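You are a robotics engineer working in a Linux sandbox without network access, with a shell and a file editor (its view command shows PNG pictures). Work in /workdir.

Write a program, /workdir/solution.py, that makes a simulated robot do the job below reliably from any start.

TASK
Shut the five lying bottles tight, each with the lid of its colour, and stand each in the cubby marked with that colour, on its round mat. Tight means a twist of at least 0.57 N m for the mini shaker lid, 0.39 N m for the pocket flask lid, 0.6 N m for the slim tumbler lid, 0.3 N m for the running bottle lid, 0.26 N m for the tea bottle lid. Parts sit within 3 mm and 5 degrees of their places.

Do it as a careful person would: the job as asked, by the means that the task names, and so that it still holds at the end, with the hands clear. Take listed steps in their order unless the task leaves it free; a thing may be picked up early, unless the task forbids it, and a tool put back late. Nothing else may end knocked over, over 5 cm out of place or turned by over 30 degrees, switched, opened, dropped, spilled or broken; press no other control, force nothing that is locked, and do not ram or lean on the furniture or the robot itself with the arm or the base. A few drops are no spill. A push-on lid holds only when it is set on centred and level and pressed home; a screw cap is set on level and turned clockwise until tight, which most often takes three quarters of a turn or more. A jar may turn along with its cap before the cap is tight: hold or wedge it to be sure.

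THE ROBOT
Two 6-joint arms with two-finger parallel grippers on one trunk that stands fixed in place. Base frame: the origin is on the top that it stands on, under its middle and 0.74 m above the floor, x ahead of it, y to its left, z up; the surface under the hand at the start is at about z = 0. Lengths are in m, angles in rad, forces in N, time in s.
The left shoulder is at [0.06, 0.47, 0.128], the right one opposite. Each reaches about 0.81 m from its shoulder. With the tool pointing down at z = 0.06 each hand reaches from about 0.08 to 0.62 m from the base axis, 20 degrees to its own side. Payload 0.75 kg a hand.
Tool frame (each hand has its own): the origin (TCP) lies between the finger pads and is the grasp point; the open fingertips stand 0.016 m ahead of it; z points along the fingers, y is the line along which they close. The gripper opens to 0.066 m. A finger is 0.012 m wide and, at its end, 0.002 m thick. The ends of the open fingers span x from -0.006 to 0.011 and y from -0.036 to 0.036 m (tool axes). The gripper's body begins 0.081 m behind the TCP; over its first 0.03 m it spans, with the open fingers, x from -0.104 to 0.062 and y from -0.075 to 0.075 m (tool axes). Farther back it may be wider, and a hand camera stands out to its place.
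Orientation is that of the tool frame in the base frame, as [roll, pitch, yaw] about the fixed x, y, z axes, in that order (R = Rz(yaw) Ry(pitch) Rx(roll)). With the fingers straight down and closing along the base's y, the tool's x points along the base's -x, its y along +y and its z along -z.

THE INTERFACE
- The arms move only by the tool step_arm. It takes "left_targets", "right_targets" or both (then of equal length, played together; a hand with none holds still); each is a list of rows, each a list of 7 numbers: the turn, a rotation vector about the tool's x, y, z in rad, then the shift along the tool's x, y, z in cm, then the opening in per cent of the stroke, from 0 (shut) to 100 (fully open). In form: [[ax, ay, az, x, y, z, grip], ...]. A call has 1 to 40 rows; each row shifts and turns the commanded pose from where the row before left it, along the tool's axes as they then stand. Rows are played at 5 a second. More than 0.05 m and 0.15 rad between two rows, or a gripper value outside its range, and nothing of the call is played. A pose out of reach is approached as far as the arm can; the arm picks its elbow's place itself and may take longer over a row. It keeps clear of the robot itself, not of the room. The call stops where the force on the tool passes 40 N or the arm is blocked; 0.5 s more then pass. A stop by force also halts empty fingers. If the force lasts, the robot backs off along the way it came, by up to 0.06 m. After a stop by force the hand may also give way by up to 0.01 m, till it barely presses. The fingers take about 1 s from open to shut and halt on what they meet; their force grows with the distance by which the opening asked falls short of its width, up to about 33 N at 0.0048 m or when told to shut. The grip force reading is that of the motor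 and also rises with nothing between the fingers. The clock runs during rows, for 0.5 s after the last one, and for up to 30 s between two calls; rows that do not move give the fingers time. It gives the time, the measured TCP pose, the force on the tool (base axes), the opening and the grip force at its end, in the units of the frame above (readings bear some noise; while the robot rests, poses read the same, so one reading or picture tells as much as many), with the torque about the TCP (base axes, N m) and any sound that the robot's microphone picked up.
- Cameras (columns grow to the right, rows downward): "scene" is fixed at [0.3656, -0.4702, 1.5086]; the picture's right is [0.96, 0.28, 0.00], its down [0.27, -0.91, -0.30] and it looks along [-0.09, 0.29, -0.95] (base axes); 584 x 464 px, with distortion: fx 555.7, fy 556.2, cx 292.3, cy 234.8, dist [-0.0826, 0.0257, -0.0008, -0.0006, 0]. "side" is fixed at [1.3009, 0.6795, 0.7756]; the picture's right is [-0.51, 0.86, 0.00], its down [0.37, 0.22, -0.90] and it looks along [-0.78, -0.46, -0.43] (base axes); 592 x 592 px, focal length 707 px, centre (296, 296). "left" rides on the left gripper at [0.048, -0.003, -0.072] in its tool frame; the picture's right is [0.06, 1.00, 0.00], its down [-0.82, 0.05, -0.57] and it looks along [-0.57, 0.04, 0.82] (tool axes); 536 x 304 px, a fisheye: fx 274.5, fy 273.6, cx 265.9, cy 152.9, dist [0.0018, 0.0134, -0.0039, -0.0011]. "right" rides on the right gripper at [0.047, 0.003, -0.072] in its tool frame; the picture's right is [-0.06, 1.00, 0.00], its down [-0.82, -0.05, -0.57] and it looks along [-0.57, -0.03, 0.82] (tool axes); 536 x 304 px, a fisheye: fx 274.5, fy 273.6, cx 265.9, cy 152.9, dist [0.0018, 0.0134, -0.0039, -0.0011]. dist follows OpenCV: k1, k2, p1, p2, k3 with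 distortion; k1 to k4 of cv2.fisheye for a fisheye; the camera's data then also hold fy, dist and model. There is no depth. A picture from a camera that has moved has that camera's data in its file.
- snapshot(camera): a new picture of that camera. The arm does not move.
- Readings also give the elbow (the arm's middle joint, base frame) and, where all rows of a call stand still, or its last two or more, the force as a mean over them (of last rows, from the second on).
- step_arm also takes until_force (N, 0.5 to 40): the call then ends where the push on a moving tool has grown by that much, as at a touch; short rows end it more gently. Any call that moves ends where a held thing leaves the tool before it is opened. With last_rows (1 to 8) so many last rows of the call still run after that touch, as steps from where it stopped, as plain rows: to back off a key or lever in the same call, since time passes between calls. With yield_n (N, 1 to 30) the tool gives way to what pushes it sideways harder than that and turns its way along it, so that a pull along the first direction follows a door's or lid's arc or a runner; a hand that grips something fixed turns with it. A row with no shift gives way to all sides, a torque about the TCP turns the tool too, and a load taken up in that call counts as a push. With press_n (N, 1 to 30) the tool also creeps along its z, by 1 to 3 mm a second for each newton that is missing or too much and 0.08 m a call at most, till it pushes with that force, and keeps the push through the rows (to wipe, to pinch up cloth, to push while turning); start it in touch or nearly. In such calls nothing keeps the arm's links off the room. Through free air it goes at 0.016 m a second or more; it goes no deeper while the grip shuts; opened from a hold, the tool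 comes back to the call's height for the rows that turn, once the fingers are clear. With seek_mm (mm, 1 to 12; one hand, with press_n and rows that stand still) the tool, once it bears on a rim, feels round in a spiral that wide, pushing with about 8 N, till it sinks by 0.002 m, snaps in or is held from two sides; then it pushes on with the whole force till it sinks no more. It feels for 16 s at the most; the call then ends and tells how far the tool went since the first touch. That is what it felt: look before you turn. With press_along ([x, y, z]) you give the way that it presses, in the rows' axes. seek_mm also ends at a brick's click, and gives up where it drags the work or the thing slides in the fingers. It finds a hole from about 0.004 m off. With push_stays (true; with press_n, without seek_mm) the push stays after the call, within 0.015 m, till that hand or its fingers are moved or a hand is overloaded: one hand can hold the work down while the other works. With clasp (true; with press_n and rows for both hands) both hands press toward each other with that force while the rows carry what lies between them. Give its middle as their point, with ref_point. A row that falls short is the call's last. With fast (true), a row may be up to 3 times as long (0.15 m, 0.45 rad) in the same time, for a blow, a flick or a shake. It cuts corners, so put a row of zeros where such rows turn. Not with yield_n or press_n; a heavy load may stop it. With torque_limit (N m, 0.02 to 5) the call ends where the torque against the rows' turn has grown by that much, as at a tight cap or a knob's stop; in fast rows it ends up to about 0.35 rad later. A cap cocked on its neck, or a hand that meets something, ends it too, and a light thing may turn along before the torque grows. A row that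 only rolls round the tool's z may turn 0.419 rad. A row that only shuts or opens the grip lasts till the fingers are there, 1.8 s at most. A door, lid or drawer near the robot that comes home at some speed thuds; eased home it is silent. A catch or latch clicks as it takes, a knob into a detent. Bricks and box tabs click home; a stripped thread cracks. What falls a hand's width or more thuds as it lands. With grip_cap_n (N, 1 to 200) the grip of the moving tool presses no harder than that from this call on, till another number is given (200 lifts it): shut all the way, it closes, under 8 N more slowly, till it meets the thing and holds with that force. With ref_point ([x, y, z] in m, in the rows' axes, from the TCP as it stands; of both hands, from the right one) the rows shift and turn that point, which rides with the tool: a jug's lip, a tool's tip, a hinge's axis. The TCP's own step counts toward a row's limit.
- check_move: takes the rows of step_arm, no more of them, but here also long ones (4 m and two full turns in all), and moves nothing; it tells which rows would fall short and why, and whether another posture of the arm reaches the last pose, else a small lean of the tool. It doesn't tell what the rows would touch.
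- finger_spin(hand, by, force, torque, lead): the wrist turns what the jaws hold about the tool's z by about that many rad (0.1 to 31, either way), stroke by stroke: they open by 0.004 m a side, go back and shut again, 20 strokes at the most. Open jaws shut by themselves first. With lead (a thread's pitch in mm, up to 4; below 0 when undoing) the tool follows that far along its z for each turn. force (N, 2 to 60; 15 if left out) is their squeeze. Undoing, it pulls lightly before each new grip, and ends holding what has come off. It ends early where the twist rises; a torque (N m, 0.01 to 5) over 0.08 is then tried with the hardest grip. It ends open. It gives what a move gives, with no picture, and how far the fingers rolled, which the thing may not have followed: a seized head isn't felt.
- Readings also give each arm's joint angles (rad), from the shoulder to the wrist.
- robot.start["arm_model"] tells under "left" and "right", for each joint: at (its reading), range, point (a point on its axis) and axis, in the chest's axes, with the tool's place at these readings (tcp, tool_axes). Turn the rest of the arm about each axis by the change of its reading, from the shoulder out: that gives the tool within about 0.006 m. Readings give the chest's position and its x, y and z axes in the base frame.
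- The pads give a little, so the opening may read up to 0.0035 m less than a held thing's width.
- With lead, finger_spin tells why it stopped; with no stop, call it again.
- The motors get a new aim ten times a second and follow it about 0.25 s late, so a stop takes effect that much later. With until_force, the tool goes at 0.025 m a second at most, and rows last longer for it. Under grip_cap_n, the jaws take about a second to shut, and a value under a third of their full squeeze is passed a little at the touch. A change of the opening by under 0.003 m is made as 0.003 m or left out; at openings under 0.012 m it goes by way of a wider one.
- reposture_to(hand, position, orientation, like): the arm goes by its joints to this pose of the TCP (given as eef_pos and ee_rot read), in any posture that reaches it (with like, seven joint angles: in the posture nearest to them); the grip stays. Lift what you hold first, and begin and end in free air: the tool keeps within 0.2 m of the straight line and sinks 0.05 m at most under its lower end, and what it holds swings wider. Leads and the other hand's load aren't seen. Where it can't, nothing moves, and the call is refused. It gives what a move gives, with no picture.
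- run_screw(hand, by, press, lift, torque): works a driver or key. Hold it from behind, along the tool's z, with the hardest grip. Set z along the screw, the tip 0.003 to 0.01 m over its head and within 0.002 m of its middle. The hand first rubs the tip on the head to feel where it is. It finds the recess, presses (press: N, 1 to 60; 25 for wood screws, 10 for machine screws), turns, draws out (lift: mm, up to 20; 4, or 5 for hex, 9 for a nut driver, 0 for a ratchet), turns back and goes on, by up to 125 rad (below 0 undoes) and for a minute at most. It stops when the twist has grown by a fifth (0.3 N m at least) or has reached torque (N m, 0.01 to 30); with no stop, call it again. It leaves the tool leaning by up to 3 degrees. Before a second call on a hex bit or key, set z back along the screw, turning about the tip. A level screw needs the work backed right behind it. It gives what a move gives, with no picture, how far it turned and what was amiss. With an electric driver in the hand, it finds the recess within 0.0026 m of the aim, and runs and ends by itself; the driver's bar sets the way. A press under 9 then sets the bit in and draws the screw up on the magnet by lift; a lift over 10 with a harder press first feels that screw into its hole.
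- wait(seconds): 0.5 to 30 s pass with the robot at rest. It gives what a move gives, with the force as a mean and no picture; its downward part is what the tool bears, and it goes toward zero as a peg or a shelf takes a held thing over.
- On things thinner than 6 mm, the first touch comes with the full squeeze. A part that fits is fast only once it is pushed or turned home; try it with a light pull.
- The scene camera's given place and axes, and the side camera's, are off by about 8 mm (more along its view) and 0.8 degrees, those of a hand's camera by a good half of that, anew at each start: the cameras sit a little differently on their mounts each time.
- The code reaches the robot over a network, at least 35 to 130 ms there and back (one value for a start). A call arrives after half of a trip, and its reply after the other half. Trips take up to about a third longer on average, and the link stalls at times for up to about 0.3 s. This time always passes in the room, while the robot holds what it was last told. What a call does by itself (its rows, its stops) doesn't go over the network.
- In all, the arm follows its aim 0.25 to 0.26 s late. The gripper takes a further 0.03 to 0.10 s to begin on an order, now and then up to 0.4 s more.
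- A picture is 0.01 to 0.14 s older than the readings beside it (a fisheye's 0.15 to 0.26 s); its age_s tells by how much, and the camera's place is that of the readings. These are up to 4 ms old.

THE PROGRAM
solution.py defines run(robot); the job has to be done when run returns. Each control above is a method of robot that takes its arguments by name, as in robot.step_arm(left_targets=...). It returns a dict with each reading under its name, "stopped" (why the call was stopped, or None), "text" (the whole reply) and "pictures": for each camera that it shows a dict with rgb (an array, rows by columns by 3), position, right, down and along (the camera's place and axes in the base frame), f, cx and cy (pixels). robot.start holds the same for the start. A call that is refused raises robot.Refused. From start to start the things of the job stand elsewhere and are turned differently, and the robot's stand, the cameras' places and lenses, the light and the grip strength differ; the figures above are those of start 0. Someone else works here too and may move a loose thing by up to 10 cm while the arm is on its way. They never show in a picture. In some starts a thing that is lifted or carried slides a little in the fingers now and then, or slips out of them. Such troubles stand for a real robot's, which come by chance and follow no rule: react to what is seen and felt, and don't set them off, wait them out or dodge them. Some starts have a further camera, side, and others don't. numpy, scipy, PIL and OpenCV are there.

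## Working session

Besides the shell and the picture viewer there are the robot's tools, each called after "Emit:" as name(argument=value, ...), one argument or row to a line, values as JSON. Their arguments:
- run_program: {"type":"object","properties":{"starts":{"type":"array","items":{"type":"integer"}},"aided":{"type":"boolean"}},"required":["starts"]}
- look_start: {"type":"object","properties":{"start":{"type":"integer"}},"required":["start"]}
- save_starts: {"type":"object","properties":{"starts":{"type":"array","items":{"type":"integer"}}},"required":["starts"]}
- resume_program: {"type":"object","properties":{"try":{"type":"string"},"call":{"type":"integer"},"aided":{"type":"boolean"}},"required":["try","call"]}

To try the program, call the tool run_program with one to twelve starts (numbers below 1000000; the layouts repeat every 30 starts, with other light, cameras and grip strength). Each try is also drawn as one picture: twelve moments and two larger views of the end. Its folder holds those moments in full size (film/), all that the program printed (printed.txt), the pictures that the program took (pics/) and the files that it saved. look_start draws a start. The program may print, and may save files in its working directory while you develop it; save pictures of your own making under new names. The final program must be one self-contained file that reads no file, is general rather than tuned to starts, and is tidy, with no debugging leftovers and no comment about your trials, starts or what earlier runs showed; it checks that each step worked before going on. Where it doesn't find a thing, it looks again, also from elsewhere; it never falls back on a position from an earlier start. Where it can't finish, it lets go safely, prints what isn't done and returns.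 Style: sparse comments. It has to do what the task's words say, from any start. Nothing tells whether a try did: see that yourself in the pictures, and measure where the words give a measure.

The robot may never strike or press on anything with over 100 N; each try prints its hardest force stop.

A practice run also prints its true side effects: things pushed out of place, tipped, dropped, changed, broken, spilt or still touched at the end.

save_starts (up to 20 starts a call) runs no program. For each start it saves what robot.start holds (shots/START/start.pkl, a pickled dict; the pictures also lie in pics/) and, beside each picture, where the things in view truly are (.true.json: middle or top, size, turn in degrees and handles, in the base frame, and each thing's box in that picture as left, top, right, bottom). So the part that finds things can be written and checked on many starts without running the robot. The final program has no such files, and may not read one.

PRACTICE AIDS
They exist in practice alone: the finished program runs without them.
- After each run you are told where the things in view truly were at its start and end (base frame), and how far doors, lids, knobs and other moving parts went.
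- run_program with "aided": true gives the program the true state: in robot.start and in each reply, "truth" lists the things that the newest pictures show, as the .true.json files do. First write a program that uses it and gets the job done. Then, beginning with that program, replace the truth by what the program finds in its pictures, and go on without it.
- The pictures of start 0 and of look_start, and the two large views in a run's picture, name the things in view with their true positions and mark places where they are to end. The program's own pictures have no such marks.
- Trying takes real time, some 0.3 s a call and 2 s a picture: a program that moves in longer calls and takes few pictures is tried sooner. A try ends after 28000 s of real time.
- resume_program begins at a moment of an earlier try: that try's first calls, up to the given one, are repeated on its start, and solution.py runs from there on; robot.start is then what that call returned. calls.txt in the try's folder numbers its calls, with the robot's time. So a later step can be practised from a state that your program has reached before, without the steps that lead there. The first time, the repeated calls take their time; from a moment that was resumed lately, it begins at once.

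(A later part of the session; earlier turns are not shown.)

```bash
cd /workdir; wc -l dev/src/* src/* 2>/dev/null; ls dev; ls runs | tail -15
```

```text
  171 src/10_geometry.py
  358 src/20_vision.py
  210 src/30_world.py
  285 src/40_motion.py
  329 src/50_scene.py
  179 src/55_plans.py
  516 src/60_task.py
 2048 total
__pycache__
aid.py
ba.py
base.py
build.py
cam0.py
carve.py
col.py
core.py
core_019.py
core_old.py
cub.py
d1.py
d2.py
d3.py
dim1.py
dim2.py
dist.py
ed.py
est.py
est2.py
events.py
ex1.py
ex2.py
ex3.py
ex4.py
ex5.py
ex6.py
fa.py
ff.py
fin.py
fin2.py
fing.npy
fing.py
fric.py
g.sh
hull.pkl
inch.py
j1.py
jl.py
ke.py
kp.py
ld.py
mont.py
mz.py
o1.py
o2.py
o3.py
o4.py
o5.py
o6.py
o7.py
ov.py
p1.py
par.pkl
poses6.pkl
prof.pkl
rd.py
rep.py
show.py
shp.py
sidepics.pkl
sim.py
slip.py
so.py
t1.py
t10.py
t2.py
t3.py
t4.py
t5.py
t6.py
t7.py
t8.py
t9.py
tb.py
tl.py
tl2.py
tr.py
v1.py
v2.py
v3.py
vis.py
worst.py
wrap.py
zoom.py
028_start7010
028_start8006
028_start9028
029_start11005
029_start12027
029_start13019
029_start14023
029_start15020
029_start16022
029_start17013
029_start18005
029_start19009
029_start20001
029_start21010
029_start22016
```

```bash
cd /workdir; cat src/60_task.py
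```

```text
# ---------------------------------------------------------------- the steps of the job

def parked(side):
    return aim([0.27, 0.55 * SIDE[side], 0.3], 0, 90 * DEG)


def lookouts(side, tour):
    """Poses from which a hand's camera sees its half of the table, a little different on each tour."""
    s = SIDE[side]
    elsewhere = shift([0, (0, 0.07, -0.03)[tour % 3] * s, 0])
    return [elsewhere @ aim([0.38, 0.37 * s, 0.24], 0, 105 * DEG),
            elsewhere @ aim([0.38, 0.12 * s, 0.25], -60 * s * DEG, 90 * DEG, -1.2 * s),
            elsewhere @ aim([0.37, 0.2 * s, 0.24], -145 * s * DEG, 30 * DEG, np.pi)]


class Job:
    PATIENCE = 5  # setbacks in a row without progress

    def __init__(self, robot):
        self.world, self.troubles = World(robot), (Trouble, robot.Refused)
        self.arms, self.bottles, self.lids = self.world.arms, self.world.bottles, self.world.lids
        self.fixed = [name for name in self.world.cameras if name not in SIDE]
        self.tours, self.slipping = 0, []

    def attempt(self, step, *arguments):
        try:
            step(*arguments)
            return True
        except self.troubles as trouble:
            print('Setback:', trouble)
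            return False

    # ------------------------------------------------------------ looking

    def park(self, *arms):
        for arm in arms:
            if apart(arm.T, parked(arm.side))[0] > 0.06:
                arm.travel(parked(arm.side))

    def scan(self, name):
        world = self.world
        world.snapshot(name)
        if world.rack.shape.order or world.find_rack(name):
            world.study(name)
            for tint, bottle in self.bottles.items():
                if bottle.capped and not bottle.tight and world.find(name, self.lids[tint]):
                    bottle.shape, bottle.turned = bottle.model.bottle, 0

    def survey(self):
        world = self.world
        for name in self.fixed:
            if not world.rack.shape.order:
                world.find_rack(name)
        self.park(*self.arms.values())
        for name in self.fixed:
            if name == self.fixed[0] or not all(thing.found for thing in world.wanted):
                self.scan(name)
        for arm in self.arms.values():
            for T in lookouts(arm.side, self.tours):
                if self.attempt(arm.travel, T):
                    self.scan(arm.side)
            self.park(arm)
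        self.tours += 1
        if not world.rack.shape.order:
            raise Trouble('the cubbies are not in sight')
        for bottle in self.bottles.values():
            if bottle.tight and not bottle.found:  # a cubby hides it from all but a look from straight ahead
                bottle.rest_at(cubby(world, bottle, 0), 0.005)

    def sees(self, arm, thing):
        """Looks through a hand's camera; false if the thing should show in it and does not."""
        for _ in range(2):
            seen = self.world.look(arm.side).get(thing)
            if thing.found and (not seen or seen.support > max(0.5 * seen.against, 0.15 * seen.count - 5)):
                return True
        thing.found = bool(thing.parent)
        return False

    def watch(self, arm, thing):
        if not self.sees(arm, thing):
            raise Trouble('the %s is not where it should be' % thing.name)

    # ------------------------------------------------------------ taking and setting down

    def squeeze(self, arm, thing, height):
        arm.grip(0)
        if not -0.006 < arm.width - thing.shape.girth(height) < 0.003:
            raise Trouble('the %s hand did not get hold of the %s' % (arm.side, thing.name))

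    def close_on(self, arm, thing, grip, toward):
        """Shuts the fingers on a thing that lies between them."""
        T = twirled(thing.T, toward) @ grip
        if apart(arm.T, T)[0] > 0.035:
            raise Trouble('the %s is not between the fingers' % thing.name)
        arm.settle(T)
        self.squeeze(arm, thing, grip[2, 3])
        self.attach(arm, thing, grip, toward)

    def attach(self, arm, thing, grip, toward):
        T = inverse(arm.T) @ twirled(thing.T, toward)
        centred = apply(T, Z * grip[2, 3])
        T = shift(centred * [1, 0, 1]) @ pose(rotation(-T[1, 2] * np.cross(T[:3, 2], Y)), 0) @ shift(-centred) @ T
        thing.put(T, [0.3 * DEG, 0.8 * DEG, 0.3 * DEG, 0.0012, 0.0003, 0.0012], arm.tool, np.zeros(3))
        arm.load = thing

    def release(self, arm, width=OPEN, sigma=0.003):
        self.world.come_to_rest(arm.load, sigma)
        arm.load = None
        arm.grip(width)

    def approach(self, arm, thing, grip, toward):
        """Brings the open fingers round a thing by sight; false if it turns out to have been moved."""
        planned = thing.T

        def stays():
            return (self.sees(arm, thing) and angle_between(thing.T[:3, 2], planned[:3, 2]) < 0.2
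                    and np.linalg.norm(thing.middle - apply(planned, thing.shape.middle)) < 0.02)

        def short_by(distance):
            return twirled(thing.T, toward) @ grip @ shift(-Z * distance)

        clear = 0.045 if thing.is_lid or abs(grip[2, 2]) > 0.99 else 0.06
        arm.travel(short_by(clear), 0.015)
        if not stays():
            return False
        arm.glide(short_by(clear - 0.012))
        if not stays():
            return False
        arm.settle(short_by(clear - 0.015), 0.002)
        arm.glide(short_by(0), 0.04)
        if stays():
            return True
        arm.glide(arm.T @ shift(-Z * clear))
        return False

    def pick(self, arm, thing, grip):
        """Takes a thing and lifts it; if it slips as it rises, it is put back and taken again."""
        for retry in range(4):
            for name in self.fixed:
                if not thing.found:
                    self.world.look(name)
            score, toward = plan_pick(self.world, arm.side, thing, grip, True)
            if score < 0 or not thing.found:
                break
            if self.approach(arm, thing, grip, toward):
                self.close_on(arm, thing, grip, toward)
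                start = arm.T
                arm.glide(shift(Z * 0.025) @ start)
                self.watch(arm, thing)
                if not thing.slipped(grip, 0.005 * (1 + retry)):
                    return
                self.lower(arm, start)
                self.release(arm)
                arm.glide(arm.T @ shift(-Z * 0.045))
        raise Trouble('the %s hand cannot take the %s' % (arm.side, thing.name))

    def lower(self, arm, T):
        """Lowers the hand toward the pose T, step by step, till its load is borne."""
        now = (arm.T - T)[2, 3]
        for height in [*np.arange(0.005, now - 0.006, 0.004)[::-1], *np.arange(-0.002, -0.015, -0.003)]:
            arm.glide(shift(Z * height) @ T, 0.03)
            before, now = now, (arm.T - T)[2, 3]
            if now > height + 0.0015 and (height < 0 or now > before - 0.001):
                return
        raise Trouble('the %s meets nothing to stand on' % arm.load.name)

    def stand(self, arm, T):
        """Carries the load to the upright pose T and lets go of it there."""
        thing = arm.load
        arm.travel(shift(Z * 0.025) @ T @ inverse(thing.local), 0.015)
        self.watch(arm, thing)
        arm.settle(shift(Z * 0.025) @ T @ inverse(thing.local), 0.005)
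        self.lower(arm, T @ inverse(thing.local))
        self.release(arm)

    def move(self, thing, side, grip):
        arm = self.arms[side]
        thing.moves += 1
        self.park(self.arms[OTHER[side]])
        self.pick(arm, thing, grip)
        self.put_aside(arm)

    def put_aside(self, arm):
        thing = arm.load
        value, T = plan_spot(self.world, arm.side, thing, inverse(thing.local), True)
        if value < 0:
            raise Trouble('no place for the %s' % thing.name)
        self.stand(arm, T)
        arm.glide(arm.T @ shift(-Z * 0.05))
        self.watch(arm, thing)

    # ------------------------------------------------------------ shutting a bottle

    def shut(self, bottle, side, grip, station):
        holder, screwer, lid = self.arms[side], self.arms[OTHER[side]], self.lids[bottle.model.tint]
        if bottle.capped:
            self.park(screwer)
        else:
            self.park(holder)
            self.pick(screwer, lid, crown_grip(lid))
            screwer.travel(self.waiting_pose(screwer), 0.015)
        self.pick(holder, bottle, grip)
        self.stand(holder, station)
        self.hold(holder, bottle, grip)
        if bottle.capped:
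            screwer.travel(self.crown(bottle, SWEEP[0], 0.035), 0.01)
            self.watch(screwer, bottle)
            screwer.settle(self.crown(bottle, SWEEP[0], 0.03), 0.002)
        else:
            self.set_on(screwer, bottle, lid)
        self.screw(screwer, bottle, grip)
        screwer.glide(shift(Z * 0.035) @ screwer.T)
        self.release(holder)
        holder.glide(holder.T @ shift(-Z * 0.055))
        self.watch(holder, bottle)

    def hold(self, arm, bottle, grip):
        """Grips the standing bottle a little deep, where the fingers resist a twist best."""
        self.watch(arm, bottle)
        self.close_on(arm, bottle, grip @ shift(Z * 0.004), arm.T[:3, 2])

    def waiting_pose(self, arm):
        poses = placed(*grid([0.34, 0.38, 0.42], np.array([0.18, 0.24, 0.3]) * SIDE[arm.side]), 0.19) @ grip_at(0, 90)
        return poses[arm.space().rating(poses).argmax()]

    def crown(self, bottle, heading, above=0.0):
        return twirled(bottle.T, level(heading)) @ shift(Z * above) @ crown_grip(bottle)

    def set_on(self, arm, bottle, lid):
        """Sets the held lid on the bottle's neck."""
        heading, mouth = 20 * DEG * SIDE[arm.side], bottle.shape.height

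        def over(height, aside=0.0):
            return twirled(bottle.T, level(heading)) @ shift([0, aside, mouth + height]) @ inverse(lid.local)

        def sunk():
            return apply(inverse(bottle.T), lid.T[:3, 3])[2] < mouth - 0.0055

        for _ in range(3):
            arm.travel(over(0.014, 0.04 * SIDE[arm.side]), 0.01)
            self.watch(arm, bottle)
            arm.glide(over(0.008))
            for _ in range(2):
                self.watch(arm, lid)
                arm.settle(over(0.005))
            arm.glide(over(-0.009), 0.02)
            if not sunk():
                arm.glide(shift(-Z * 0.003) @ arm.T, 0.02)
            if not sunk():
                arm.play([], 2, press_n=6, seek_mm=5)
            if sunk():
                self.world.centre(lid, bottle, mouth, [0, 1])
                arm.load, bottle.shape, lid.found = None, bottle.model.shut, False
                return
            arm.settle(over(0.016), 0.004)
            lid.unsettle(0.003)
            bottle.unsettle(0.001)
        raise Trouble('the %s does not go onto the neck' % lid.name)

    def take_crown(self, arm, bottle):
        """Takes the lid afresh, at the start of a stroke."""
        above = max(0, bottle.model.travel - bottle.model.lead * bottle.turned) - 0.002
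        arm.grip(OPEN)
        arm.settle(self.crown(bottle, arm.heading, above), 0.003)
        arm.roll(arm.heading - SWEEP[0], 0.35)
        arm.settle(self.crown(bottle, SWEEP[0], above), 0.002)
        height = crown_grip(bottle)[2, 3]
        self.squeeze(arm, bottle, height)
        self.world.centre(arm.tool, bottle, height, [1])

    def stroke(self, arm, bottle, end, **options):
        start = arm.heading
        stopped = arm.roll(start - end, 0.13, bottle.model.lead, **options)
        bottle.turned += start - arm.heading
        return stopped

    def tighten(self, arm, holder, twist):
        """Bears down on the lid and turns it slowly; tells whether it took the twist, or else turned freely."""
        bottle, width, force = holder.load, holder.width, 30 * twist * Z
        arm.push(-force)
        reached = arm.roll(0.3, 0.02, torque_limit=twist)
        loose = not reached and arm.twist < 0.33
        if reached:
            arm.roll(0.07, 0.015)  # a stop makes the wrist spring back, so end on a forward twist
        else:
            arm.push(force)
        bottle.rest = shift(Z * (holder.width - width) / Fingers.TAPER) @ bottle.rest  # it rolls in between the fingers
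        arm.grip(OPEN)
        return reached, loose

    def screw(self, arm, bottle, grip):
        """Turns the lid clockwise, stroke by stroke, till it takes its twist with a margin."""
        holder, margins, snug = self.arms[OTHER[arm.side]], [1.2, 1.17, 1.13, 1.1, 1.07, 1.04], False
        for _ in range(16):
            self.take_crown(arm, bottle)
            if not snug:
                snug = self.stroke(arm, bottle, SWEEP[-1], torque_limit=0.15)
                if snug and bottle.turned < 4:  # too early to be tight: it has caught
                    self.stroke(arm, bottle, SWEEP[0])
                    snug = False
                continue
            reached, loose = self.tighten(arm, holder, margins[0] * bottle.model.twist)
            if loose:
                snug = False
            elif reached or len(margins) == 1:
                bottle.tight = True
                self.slipping += [bottle] * (not reached)
                return
            else:
                margins.pop(0)
                self.release(holder)
                self.hold(holder, bottle, grip)
        raise Trouble('the %s lid does not get tight' % bottle.model.name)

    # ------------------------------------------------------------ standing a bottle in its cubby

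    def off_mat(self, bottle):
        return (bottle.T - cubby(self.world, bottle, 0))[:3, 3] * [1, 1, 0]

    def slide(self, arm, place, grip, way, start, end):
        poses = lane(place, grip, way, np.linspace(start, end, 9))
        path = solve_joints(arm.side, poses)
        if not followable(path):
            raise Trouble('the %s arm cannot follow the way to the cubby' % arm.side)
        if end < start:
            arm.settle(poses[0], 0.002)
        arm.follow(path, 0.04)

    def carry_in(self, arm, heading):
        bottle, grip = arm.load, inverse(arm.load.local)

        def hover():
            return shift(Z * HOVER) @ cubby(self.world, bottle, heading)

        room, way = plan_lane(self.world, arm.side, bottle, grip, hover(), True)
        if room < -0.004:
            raise Trouble('the way to the %s cubby is not free' % bottle.model.tint)
        arm.travel(lane(hover(), grip, way, np.ones(1))[0], 0.012)
        for start, end in ((1, 0.8), (0.8, 0.4), (0.4, 0)):
            self.watch(arm, bottle)
            if bottle.slipped(grip):
                raise Trouble('the %s has slipped in the fingers' % bottle.name)
            self.slide(arm, hover(), inverse(bottle.local), way, start, end)

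    def seat(self, arm, heading, bias):
        """Lowers the load onto its mat, and again if it strays on the way down."""
        bottle, stray = arm.load, np.zeros(3)
        for retry in range(9):
            if retry:
                arm.settle(shift(Z * 0.008) @ arm.T, 0.003)
            bottle.unsettle(0.0007)
            self.watch(arm, bottle)
            aimed = shift(-bias - stray) @ cubby(self.world, bottle, heading)
            arm.settle(shift(Z * 0.006) @ aimed @ inverse(bottle.local), 0.0015)
            self.lower(arm, aimed @ inverse(bottle.local))
            miss = self.off_mat(bottle) + bias
            if np.linalg.norm(miss) < 0.001 + 0.00015 * retry:
                return
            stray += miss / 5

    def shelve(self, bottle, side, grip, heading):
        world, arm = self.world, self.arms[side]
        toward, bias = cubby(world, bottle, heading)[:3, 0], np.zeros(3)

        def reach(*shares):
            for start, end in zip(shares, shares[1:]):
                self.slide(arm, twirled(bottle.T, toward), grip, way, start, end)
                self.watch(arm, bottle)

        self.park(self.arms[OTHER[side]])
        if world.floor(bottle.middle):
            way = plan_lane(world, side, bottle, grip, twirled(bottle.T, toward), False)[1]
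            arm.travel(lane(twirled(bottle.T, toward), grip, way, np.ones(1))[0], 0.012)
            arm.grip(release_width(bottle, grip))
            self.watch(arm, bottle)
            reach(1, 0.6)
        else:
            self.pick(arm, bottle, grip)
            self.carry_in(arm, heading)
        for retry in itertools.count():
            if arm.load:
                self.seat(arm, heading, bias)
                self.release(arm, release_width(bottle, grip))
                way = plan_lane(world, side, bottle, grip, twirled(bottle.T, toward), False)[1]
                reach(0, 0.6)
                bias = (bias + self.off_mat(bottle) / 2).clip(-0.003, 0.003)
            tolerance = min(0.0025, 0.0018 + 0.0002 * retry + 0.0005 * bottle.setbacks)
            if np.linalg.norm(self.off_mat(bottle)) < tolerance or retry == 5:
                break
            reach(0.6, 0.35, 0)
            self.close_on(arm, bottle, grip, toward)
            arm.settle(shift(Z * 0.008) @ arm.T, 0.003)
        reach(0.6, 1)
        arm.grip(OPEN)
        bottle.shelved = bottle.lean == UPRIGHT and np.linalg.norm(self.off_mat(bottle)) < 0.0025
        if not bottle.shelved:
            raise Trouble('the %s is off its mat' % bottle.name)

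    # ------------------------------------------------------------ choosing what to do

    def direct_step(self):
        """The shelving or shutting that is best done next, and how much room it has."""
        world = self.world
        pending = [bottle for bottle in self.bottles.values() if bottle.found and not bottle.shelved]
        pending = [bottle for bottle in pending if bottle.setbacks <= 1 + min(b.setbacks for b in pending)]
        for bottle in sorted(pending, key=lambda b: abs(b.middle[1])):
            if bottle.tight and bottle.lean == UPRIGHT:
                score, plan = plan_shelving(world, bottle)
                if score > FEASIBLE:
                    return np.inf, self.shelve, plan
        ready = [b for b in pending if not b.tight and (b.capped or self.lids[b.model.tint].found)]
        score, plan = max((plan_shutting(world, bottle) for bottle in ready), default=(-1, None),
                          key=lambda p: (p[0] > ROOMY and porch_free(world, p[1][0]), p[0]))
        return score, self.shut, plan

    def room_after(self, thing, spot):
        """How much room the next direct step would have with a thing moved to a spot."""
        saved, state = self.world.belief.copy(), dict(vars(thing))
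        thing.rest_at(spot, 0)
        score = self.direct_step()[0]
        self.world.belief.restore(saved)
        vars(thing).update(state)
        return score

    def next_step(self):
        world = self.world
        world.look(self.fixed[0])
        for world.nudge in (0.0, 0.016):
            score, step, plan = self.direct_step()
            movable = [t for t in world.things if not t.shelved and t.moves < 4 and not world.floor(t.middle)]
            for thing in movable if score < np.inf else ():
                if thing.tight and (thing.lean != UPRIGHT or abs(thing.middle[1]) < 0.3):
                    value, move, _ = plan_moving(world, thing)
                    if value > 0:
                        return self.move, move
            if score > ROOMY:
                return step, plan
            clearing = []
            for thing in sorted(movable, key=lambda t: 0.2 * t.moves + abs(t.middle[1])):
                value, move, spot = plan_moving(world, thing)
                if value > 0 and self.room_after(thing, spot) > max(score, FEASIBLE) + 0.002:
                    return self.move, move
                if value > 0 and not thing.moves:
                    clearing.append(move)
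            if score > FEASIBLE:
                return step, plan
            if clearing and (world.nudge or abs(clearing[0][0].middle[1]) < 0.25):
                return self.move, clearing[0]
        raise Trouble('nothing more is in sight and within reach')

    # ------------------------------------------------------------ getting over a setback

    def free_hand(self, arm):
        """Lets go of what stands by itself, notes a drop, and backs off."""
        if arm.load:
            arm.grip(0)
            if arm.width < 0.02:
                self.release(arm, 0, 0.012)
            elif self.world.borne(arm.load):
                self.release(arm, arm.width + 0.008)
        elif arm.width > 0.02 and not arm.opening:
            arm.grip(arm.width + 0.012)
        arm.withdraw()

    def put_down_here(self, arm):
        """Lowers the load straight down till it is borne, and lets go."""
        spheres = arm.load.shape.spheres()
        height = (apply(arm.load.T, spheres[:, :3])[:, 2] - spheres[:, 3]).min() - self.world.floor(arm.load.middle)
        self.attempt(lambda: arm.glide(shift(-Z * (height + 0.004)) @ arm.T, 0.03, until_force=15))
        self.release(arm, OPEN, 0.012)
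        arm.withdraw()

    def let_go(self):
        """Sets down whatever is still held and takes both hands out of the way."""
        for arm in sorted(self.arms.values(), key=lambda arm: -arm.T[2, 3]):
            self.attempt(self.free_hand, arm)
        for arm in sorted(self.arms.values(), key=lambda arm: 1 + arm.load.is_lid if arm.load else 0):
            for step in (self.put_aside, self.put_aside, self.put_down_here):
                if arm.load and not self.attempt(step, arm):
                    self.attempt(self.free_hand, arm)
            if not self.attempt(self.park, arm):
                self.attempt(arm.withdraw)
            if not arm.load and arm.opening < 100:
                self.attempt(arm.grip, OPEN)

    def work(self):
        self.survey()
        while not all(bottle.shelved for bottle in self.bottles.values()):
            step, (thing, *plan) = self.next_step()
            try:
                step(thing, *plan)
            except self.troubles:
                thing.setbacks += 1
                raise
            thing.setbacks = 0

    def progress(self):
        return sum(bottle.capped + bottle.tight + int(bottle.shelved) for bottle in self.bottles.values())


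def run(robot):
    job, best, setbacks = Job(robot), 0, 0
    while setbacks < job.PATIENCE and not job.attempt(job.work):
        setbacks = 1 if job.progress() > best else setbacks + 1
        best = max(best, job.progress())
        job.let_go()
    job.let_go()
    for bottle in job.bottles.values():
        if not bottle.tight:
            print('Not done: the %s is not shut tight.' % bottle.name)
        if bottle in job.slipping:
            print('Not sure: the %s slipped in the fingers before its lid took the full twist.' % bottle.name)
        if not bottle.shelved:
            print('Not done: the %s is not on its mat.' % bottle.name)
```

```bash
cd /workdir; cat src/10_geometry.py src/40_motion.py; cat dev/build.py
```

```text
"""Screws the matching lid onto each of five lying bottles and stands it in the cubby of its colour."""
import itertools
from functools import partial

import cv2
import numpy as np
from scipy.ndimage import maximum_filter1d
from scipy.spatial.distance import cdist
from scipy.spatial.transform import Rotation

DEG = np.pi / 180
SIDE = {'left': 1, 'right': -1}
OTHER = {'left': 'right', 'right': 'left'}
X, Y, Z = np.eye(3)


# ---------------------------------------------------------------- geometry

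def unit(v):
    return v / np.maximum(np.linalg.norm(v, axis=-1, keepdims=True), 1e-12)


def rotation(vector):
    return Rotation.from_rotvec(vector).as_matrix()


def rotvec(R):
    return Rotation.from_matrix(R).as_rotvec()


def pose(R, p):
    T = np.eye(4)
    T[:3, :3], T[:3, 3] = R, p
    return T


def shift(p):
    return pose(np.eye(3), p)


def turn(axis, angle):
    """Turn about axis 0, 1 or 2; an array of angles gives a stack of poses."""
    i, j = (axis + 1) % 3, (axis + 2) % 3
    T = np.tile(np.eye(4), np.shape(angle) + (1, 1))
    T[..., i, i] = T[..., j, j] = np.cos(angle)
    T[..., j, i] = np.sin(angle)
    T[..., i, j] = -np.sin(angle)
    return T


def grid(*axes):
    return np.stack(np.meshgrid(*axes, indexing='ij'), -1).reshape(-1, len(axes)).T


def placed(x, y, z, yaw=0.0):
    """Level poses; arrays give a stack of them."""
    x, y, z, yaw = np.broadcast_arrays(x, y, z, yaw)
    T = turn(2, yaw)
    T[..., :3, 3] = np.stack([x, y, z], -1)
    return T


def inverse(T):
    return pose(T[:3, :3].T, -T[:3, :3].T @ T[:3, 3])


def apply(T, points):
    moved = np.asarray(points) @ np.swapaxes(T[..., :3, :3], -1, -2)
    return moved + (T[..., None, :3, 3] if np.ndim(points) > 1 else T[..., :3, 3])


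def between(A, B, share):
    R = A[:3, :3] @ rotation(share * rotvec(A[:3, :3].T @ B[:3, :3]))
    return pose(R, A[:3, 3] + share * (B[:3, 3] - A[:3, 3]))


def apart(A, B):
    return np.linalg.norm(B[:3, 3] - A[:3, 3]), np.linalg.norm(rotvec(A[:3, :3].T @ B[:3, :3]))


def bearing(v):
    return np.arctan2(v[1], v[0])


def level(heading):
    return turn(2, heading)[..., :3, 0]


def twirled(T, toward):
    """T turned about its own z till its x points as nearly toward as it can."""
    local = toward @ T[:3, :3]
    return T @ turn(2, np.arctan2(local[..., 1], local[..., 0]))


def angle_between(a, b):
    return np.arccos(np.clip(unit(a) @ unit(b), -1, 1))


def aim(p, yaw, pitch, roll=0.0):
    """Tool pose at p that heads toward yaw and dips by pitch; at roll 0 its camera is underneath."""
    return shift(p) @ turn(2, yaw) @ turn(1, np.pi / 2 + pitch) @ turn(2, roll)


# ---------------------------------------------------------------- kinematics

UPPER_ARM = np.array([0.05955, 0, 0.3])
FOREARM, HAND, OPEN = 0.3, 0.1997, 0.066
JOINT_AXIS = (2, 1, 1, 2, 1, 2)
LOW = np.array([-3.054, -1.815, 0.035, -3.054, 0.25, -3.054])  # the wrist keeps to one side of straight
HIGH = np.array([3.054, 1.221, 3.106, 3.054, 2.199, 3.054])
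LINKS = [shift(p) for p in ([0, 0, 0], [0, 0, 0], UPPER_ARM, [0, 0, 0], [0, 0, FOREARM], [0, 0, HAND])]


def shoulder(side):
    return np.array([0.06, 0.47 * SIDE[side], 0.128])


def joint_signs(side):
    return np.where(np.equal(JOINT_AXIS, 2), -SIDE[side], 1)


def link_frames(side, q):
    """Frames of the six links, the tool last, for one posture or a stack of them."""
    q = np.asarray(q) * joint_signs(side)
    T, frames = shift(shoulder(side)), []
    for j in range(6):
        T = T @ LINKS[j] @ turn(JOINT_AXIS[j], q[..., j])
        frames.append(T)
    return np.stack(frames, -3)


def forward(side, q):
    return link_frames(side, q)[..., 5, :, :]


def joint_screws(side, q):
    """One column a joint: the turn that it gives and the speed of the point at the base origin."""
    F = link_frames(side, q)
    axes = F[range(6), :3, JOINT_AXIS] * joint_signs(side)[:, None]
    return np.c_[axes, np.cross(F[:, :3, 3], axes)].T


def solve_joints(side, T):
    """Elbow-up joint angles for a tool pose or a stack of them; NaN where it is out of reach."""
    wrist = T[..., :3, 3] - HAND * T[..., :3, 2] - shoulder(side)
    heading = np.arctan2(wrist[..., 1], wrist[..., 0])
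    span, upper = np.linalg.norm(wrist, axis=-1), np.linalg.norm(UPPER_ARM)
    crank = np.arctan2(UPPER_ARM[0], UPPER_ARM[2])
    with np.errstate(invalid='ignore'):
        lift = (np.arccos(wrist[..., 2] / span) - crank
                - np.arccos((upper ** 2 + span ** 2 - FOREARM ** 2) / (2 * upper * span)))
        bend = crank + np.arccos((span ** 2 - upper ** 2 - FOREARM ** 2) / (2 * upper * FOREARM))
    M = np.swapaxes(turn(2, heading) @ turn(1, lift + bend), -1, -2) @ T
    q = [heading, lift, bend, np.arctan2(M[..., 1, 2], M[..., 0, 2]),
         np.arccos(np.clip(M[..., 2, 2], -1, 1)), np.arctan2(M[..., 2, 1], -M[..., 2, 0])]
    return np.stack(q, -1) * joint_signs(side)


def read_pose(reading, side):
    return pose(Rotation.from_euler('xyz', reading[side + '_ee_rot']).as_matrix(), reading[side + '_eef_pos'])


def read_joints(reading, side):
    """Joint angles, sharpened by the tool pose, which is read more finely."""
    q = np.delete(np.array(reading[side + '_joint angles'], float), 2)
    T, F, S = read_pose(reading, side), forward(side, q), joint_screws(side, q)
    J = np.r_[S[:3] / 7e-4, (S[3:] + np.cross(S[:3].T, F[:3, 3]).T) / 1e-4, np.eye(6) / 1e-3]
    miss = np.r_[rotvec(T[:3, :3] @ F[:3, :3].T) / 7e-4, (T[:3, 3] - F[:3, 3]) / 1e-4, np.zeros(6)]
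    return q + np.linalg.lstsq(J, miss, rcond=None)[0]


# ---------------------------------------------------------------- clearance and routes

class Trouble(Exception):
    """A step did not go as it should."""


def arm_cover():
    """Spheres round the left arm's links, in mm: link, x, y, z, radius, and the way they slide as the fingers open."""
    rows = []
    for s in (1, -1):
        rows += [(1, 60, 22 * s, 300, 34, 0), (1, 25, 20 * s, 295, 31, 0)]
        rows += [(2, 0, (28 - 22 * t) * s, 200 * t, 23, 0) for t in np.linspace(0.2, 1, 5)]
        rows += [(3, 3, 10 * s, z, 26, 0) for z in (235, 268, 300)] + [(3, 8 * s, -31, z, 16, 0) for z in (212, 230)]
        rows += [(5, x, y * s, -92, 20, 0) for x in (-12, 8) for y in (20, 57)]
        rows += [(5, -97, 10 * s, -111, 17, 0), (5, -75, 10 * s, -119, 16, 0)]
        rows += [(5, x, y * s, z, r, s) for x, y, z, r in (
            (4, 0, 12, 4.5), (4, 2, 3, 6), (2, 4.5, -10, 8), (-7, 10, -27, 9), (9, 10, -27, 9),
            (-14, 13, -48, 12), (12, 13, -48, 12), (0, 16, -66, 17))]
        rows += [(5, min(14 - z / 3, 27), min(1.3 - 0.47 * z, 19) * s, z, 6, s) for z in range(-14, -51, -6)]
    rows += [(1, 0, 0, z, 30, 0) for z in range(130, 280, 24)]
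    rows += [(4, 0, 0, 35, 32, 0), (5, 0, 0, -140, 30, 0), (5, -8, 0, -105, 33, 0), (5, -48, 0, -118, 16, 0),
             (5, 50, 0, -80, 14, 0), (5, 30, 0, -82, 16, 0)]
    rows = np.array(rows)
    return rows[:, 0].astype(int), rows[:, 1:4] / 1000, rows[:, 4] / 1000, rows[:, 5]


COVER_LINK, COVER_AT, COVER_RADIUS, COVER_SLIDE = arm_cover()


def arm_spheres(side, q, width):
    F = link_frames(side, q)[..., COVER_LINK, :3, :]
    at = (COVER_AT + np.outer(COVER_SLIDE, Y) * width / 2) * [1, SIDE[side], 1]
    return np.einsum('...ij,...j->...i', F[..., :3], at) + F[..., 3], COVER_RADIUS


class Space:
    """How far one arm and its load stay from the table, the rack, the things and the other arm."""
    SPAN, SLACK = 0.67, 0.004  # the fingertips are slimmer than their spheres

    def __init__(self, side, width, rack, things, other=None, load=None):
        self.side, self.width, self.other, self.berth = side, width, other, 0.0
        self.rack, self.things = (inverse(rack.T), rack.shape), [(inverse(T), *rest) for T, *rest in things]
        self.load = np.zeros((0, 4))
        if load:
            T, shape = load
            self.load = np.c_[apply(T, shape.spheres()[:, :3]), shape.spheres()[:, 3]]

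    def gap(self, postures, landing=False):
        """At a landing the fingers and the load are meant to come near the table or the cubby's floor."""
        postures = np.asarray(postures)
        gaps = np.full(postures.shape[:-1], -1.0)
        valid = ((postures > LOW) & (postures < HIGH)).all(-1)
        q = postures[valid]
        if len(q):
            gaps[valid] = np.concatenate([self.measure(q[k:k + 300], landing) for k in range(0, len(q), 300)])
        return gaps

    def measure(self, q, landing):
        centres, radii = arm_spheres(self.side, q, self.width)
        centres = np.concatenate([centres, apply(forward(self.side, q), self.load[:, :3])], 1)
        radii, carried = np.r_[radii, self.load[:, 3]], np.ones(len(self.load), bool)
        fingers = landing & np.r_[COVER_SLIDE != 0, ~carried]
        raised = centres + Z * 0.03 * (landing & np.r_[COVER_SLIDE != 0, carried] & (centres[..., 2] < 0.06))[..., None]
        near = [raised[..., 2], self.SPAN - np.abs(centres[..., 1]), self.rack[1].distance(apply(self.rack[0], raised))]
        near += [shape.distance(apply(T, centres)) + give * fingers - self.berth for T, shape, give in self.things]
        foot = np.linalg.norm(centres[..., :2] - shoulder(self.side)[:2], axis=-1) - 0.12
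        near.append(np.where(np.r_[COVER_LINK > 2, carried], foot, 1))
        if self.other:
            near.append((cdist(centres.reshape(-1, 3), self.other[0]) - self.other[1]).min(1).reshape(len(q), -1))
        return (np.min(near, 0) - radii).min(1)

    def rating(self, poses, stretch=0.75):
        """The gap at landing poses, less a charge for a stretched arm and for joints near their ends."""
        q = solve_joints(self.side, poses)
        spare = np.minimum(q - LOW, HIGH - q).min(-1)
        charge = 0.25 * (stretch - q[..., 2]).clip(0) ** 2 + 0.1 * (0.12 - spare).clip(0)
        gap = self.gap(q, True)
        return np.minimum(gap, 0.02 + 0.05 * (gap - 0.02)) - np.nan_to_num(charge)


def fill(corners, step=0.03):
    """Postures along the straight joint-space legs between corners."""
    legs = [np.linspace(a, b, 1 + max(1, int(np.ceil((np.abs(b - a) * REACH).max() / step / REACH[0]))))[1:]
            for a, b in zip(corners, corners[1:])]
    return np.vstack([corners[:1]] + legs)


REACH = np.array([0.55, 0.55, 0.45, 0.25, 0.25, 0.12])  # about how far a radian of each joint moves the hand


def route(space, start, goal, margin=0.025, keep_low=False):
    """A short way between two postures, bent by two random corners where the straight one is not clear."""
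    if not followable(np.array([goal, goal])):
        raise Trouble('out of the reach of the %s arm' % space.side)
    ends = space.gap([start, goal])
    rng = np.random.default_rng(0)
    best, least = None, np.inf
    spread = np.array([1, 1, 1, 1.5, 1.2, 1.5])
    corners = np.array([start + (goal - start) / 3, goal + (start - goal) / 3])

    def cost(pair):
        path = fill([start, *pair, goal], 0.04)
        run = np.r_[0, np.cumsum(np.linalg.norm(np.diff(path, axis=0) * REACH, axis=1))]
        wanted = np.minimum(margin, np.minimum(ends[0] + 0.25 * run, ends[1] + 0.25 * (run[-1] - run)) - 0.002)
        short = (wanted - space.gap(path)).clip(0)
        height = forward(space.side, path)[:, 2, 3].mean() * 3 * keep_low
        return run[-1] + height + 30 * short.max() + 5 * short.mean() * len(path) ** 0.5, short.max(), path

    for attempt in range(700):
        scale = rng.choice([0.05, 0.12, 0.3, 0.6])
        pair = corners + (attempt > 0) * scale * spread * rng.normal(size=(2, 6)) * (rng.random((2, 6)) < 0.5)
        if attempt % 10 == 1:
            pair = np.array([start, goal]) + rng.random() * np.array([0, -0.5, -0.1, 0, 0, 0])
        pair = pair.clip(LOW + 0.02, HIGH - 0.02)
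        value, short, path = cost(pair)
        if value < least:
            corners, least, best = pair, value, (short, path)
        if best[0] == 0 and (attempt >= 120 or attempt == 0 and not keep_low):
            break
    if best[0] > margin / 2:
        raise Trouble('no clear way for the %s arm' % space.side)
    return best[1]


def straight(side, A, B):
    distance, angle = apart(A, B)
    shares = np.linspace(0, 1, 2 + int(max(distance / 0.008, angle / 0.04)))
    return solve_joints(side, np.array([between(A, B, share) for share in shares]))


def followable(path):
    return bool(((path > LOW) & (path < HIGH)).all() and np.abs(np.diff(path, axis=0)).max() < 0.4)


# ---------------------------------------------------------------- moving an arm

def yielding(side, q):
    """How far each joint trails its aim through friction, and how far it droops under the arm's weight."""
    weight = np.linalg.norm(link_frames(side, q)[[2, 4, 5], :2, 3] - shoulder(side)[:2], axis=1) @ [7.2, 9.3, 4]
    return np.array([4, 0.5 + 1.35 * weight, 5.5, 3, 2, 4.5]) / 1000, np.array([0, 3.8 * weight, 0, 0, 0, 0]) / 1000


class Arm:
    FINEST = np.array([0.7, 1.2, 1.5, 2, 2, 3]) / 1000
    STIFFNESS = np.array([43, 265, 227, 78, 37, 10.4])  # of the joints, in N m a radian

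    def __init__(self, world, side):
        self.world, self.side = world, side
        self.linkage = Linkage(world.belief, side, world.reading)
        self.tool = Frame(world.belief, np.eye(4), [0, 0, 0, 0.0003, 0.0003, 0.0015], self.linkage, Fingers(self.width))
        self.flank, self.opening, self.load = np.zeros(6), 100, None

    @property
    def width(self):
        return self.world.reading[self.side + '_width']

    @property
    def twist(self):
        """The torque against a clockwise roll."""
        return -self.T[:3, 2] @ self.world.reading[self.side + '_ft_torque']

    @property
    def T(self):
        return self.tool.T

    @property
    def q(self):
        return solve_joints(self.side, self.T)

    @property
    def heading(self):
        """Where the side of a downward hand that has no camera points."""
        return bearing(-self.T[:3, 0])

    def spheres(self):
        return arm_spheres(self.side, self.q, self.width)

    def space(self):
        load = self.load and (self.load.local, self.load.shape)
        return self.world.space(self.side, [self.load], self.width, load, True)

    def to_read(self, postures):
        """What the joints read when the fingers truly are where these postures put them."""
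        return solve_joints(self.side, forward(self.side, postures) @ inverse(self.tool.local)) - self.linkage.error

    def call(self, control, passed=(), **arguments):
        reading = self.world.reading = getattr(self.world.robot, control)(**arguments)
        self.linkage.advance([*passed, read_joints(reading, self.side)])
        other = self.world.arms[OTHER[self.side]]
        other.linkage.advance([read_joints(reading, other.side)])
        return reading

    def row(self, step):
        return np.r_[rotvec(step[:3, :3]), 100 * step[:3, 3], self.opening].round(6).tolist()

    def play(self, postures, rest=1, opening=None, **options):
        """Runs the joints through postures, aiming past them by their friction; gives the reason of a stop.
        Before the fingers take a new opening the aim is eased, lest the arm creep on."""
        q, flank, aims = self.linkage.read, self.flank, []
        for posture in [q, *postures]:
            flank = np.clip(flank + (posture - q) / self.FINEST, -1, 1)
            friction, droop = yielding(self.side, posture)
            aims.append(posture + flank * friction - droop)
            q = posture
        if opening is not None:
            aims.append(q - droop)
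        poses = forward(self.side, np.array(aims))
        rows = [self.row(inverse(A) @ B) for A, B in zip(poses, poses[1:])]
        self.opening = self.opening if opening is None else opening
        rows += [self.row(np.eye(4))] * rest
        stopped = self.call('step_arm', postures[:-1], **{self.side + '_targets': rows}, **options)['stopped']
        aimed = self.linkage.read if stopped or 'press_n' in options else aims[-1]
        self.flank = np.clip((aimed + droop - self.linkage.read) / friction, -1, 1)
        return stopped

    def follow(self, path, speed, **options):
        """Runs along a path of true postures, easing in and out."""
        path = self.to_read(path)
        path += np.linspace(1, 0, len(path))[:, None] * (self.linkage.read - path[0])
        poses = forward(self.side, path)
        moves = np.array([apart(A, B) for A, B in zip(poses, poses[1:])])
        ticks = np.max([moves[:, 0] / (speed / 5), moves[:, 1] / 0.085, np.abs(np.diff(path, axis=0)).max(1) / 0.13], 0)
        clock = np.r_[0, np.cumsum(ticks + 1e-6)]
        count = int(np.ceil(clock[-1] + 1.5))
        pace = np.minimum(1, np.minimum(np.arange(count) + 1, count - np.arange(count)) / 2.5)
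        when = np.cumsum(pace) / pace.sum() * clock[-1]
        postures = np.array([np.interp(when, clock, joint) for joint in path.T]).T
        for part in np.array_split(postures, 1 + count // 39):
            stopped = self.play(part, **options)
            if stopped:
                raise Trouble('the %s arm was stopped: %s' % (self.side, stopped))

    def glide(self, T, speed=0.06, **options):
        path = straight(self.side, self.T, T)
        if not followable(path):
            raise Trouble('the %s arm cannot go straight there' % self.side)
        self.follow(path, speed, **options)

    def travel(self, T, margin=0.025):
        path = route(self.space(), self.q, solve_joints(self.side, T), margin, bool(self.load))
        self.follow(path, 0.13 if self.load else 0.17)

    def withdraw(self):
        """Backs straight out of a tight place, by the way that leaves the most room."""
        back, lengths = -self.T[:3, 2], np.arange(0, 0.1, 0.01)
        flat = back * [1, 1, 0]
        ways = unit(np.array([back, flat, flat + 0.2 * Z, back + Z, Z]))
        poses = placed(*(ways.T[..., None] * lengths)) @ self.T
        gaps = self.space().gap(solve_joints(self.side, poses))
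        merit = 3 * np.minimum.accumulate(gaps, 1) + gaps.clip(max=0.02) - 0.02 * lengths
        way, length = np.unravel_index(merit.argmax(), merit.shape)
        if length:
            self.glide(poses[way, length], 0.04)

    def settle(self, T, within=0.001):
        """Nudges the arm till the tool is at T."""
        for _ in range(5):
            start = self.T
            distance, angle = apart(start, T)
            if distance < within and angle < 8 * within:
                return
            self.glide(T)
            pushed = np.linalg.norm(self.world.reading[self.side + '_contact_force'][:2]) > 20
            stuck = pushed and apart(start, self.T)[0] < 0.0018
            if np.linalg.norm((self.T - T)[:2, 3]) > (0.0045 if stuck else 0.011):
                raise Trouble('the %s hand is held back' % self.side)

    def grip(self, width):
        self.play([], opening=min(100.0, 100 * float(width) / OPEN))

    def push(self, force):
        """Shifts the joints' aims so that the hand, held where it is, adds this force."""
        q = self.linkage.read
        T = forward(self.side, q)
        torques = force @ (about(T[:3, 3]) @ joint_screws(self.side, q))[3:]
        step = inverse(T) @ forward(self.side, q + torques / self.STIFFNESS / 3)
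        self.call('step_arm', **{self.side + '_targets': [self.row(step)] * 3})

    def roll(self, angle, step, lead=0.0, **options):
        """Turns the wrist clockwise by steps, sinking by lead for each radian; gives the reason of a stop."""
        angles = np.linspace(0, angle, 2 + int(abs(angle) / step))[1:]
        postures = solve_joints(self.side, forward(self.side, self.linkage.read) @ placed(0, 0, lead * angles, angles))
        if not followable(np.vstack([self.linkage.read, postures])):
            raise Trouble('the %s wrist cannot turn that far' % self.side)
        return self.play(postures, **options)
import glob,sys
src=''.join(open(f).read() for f in sorted(glob.glob('/workdir/src/*.py'))).rstrip()+'\n'
open('/workdir/dev/core.py','w').write(src)
if len(sys.argv)>1 and sys.argv[1]=='final': open('/workdir/solution.py','w').write(src)
```

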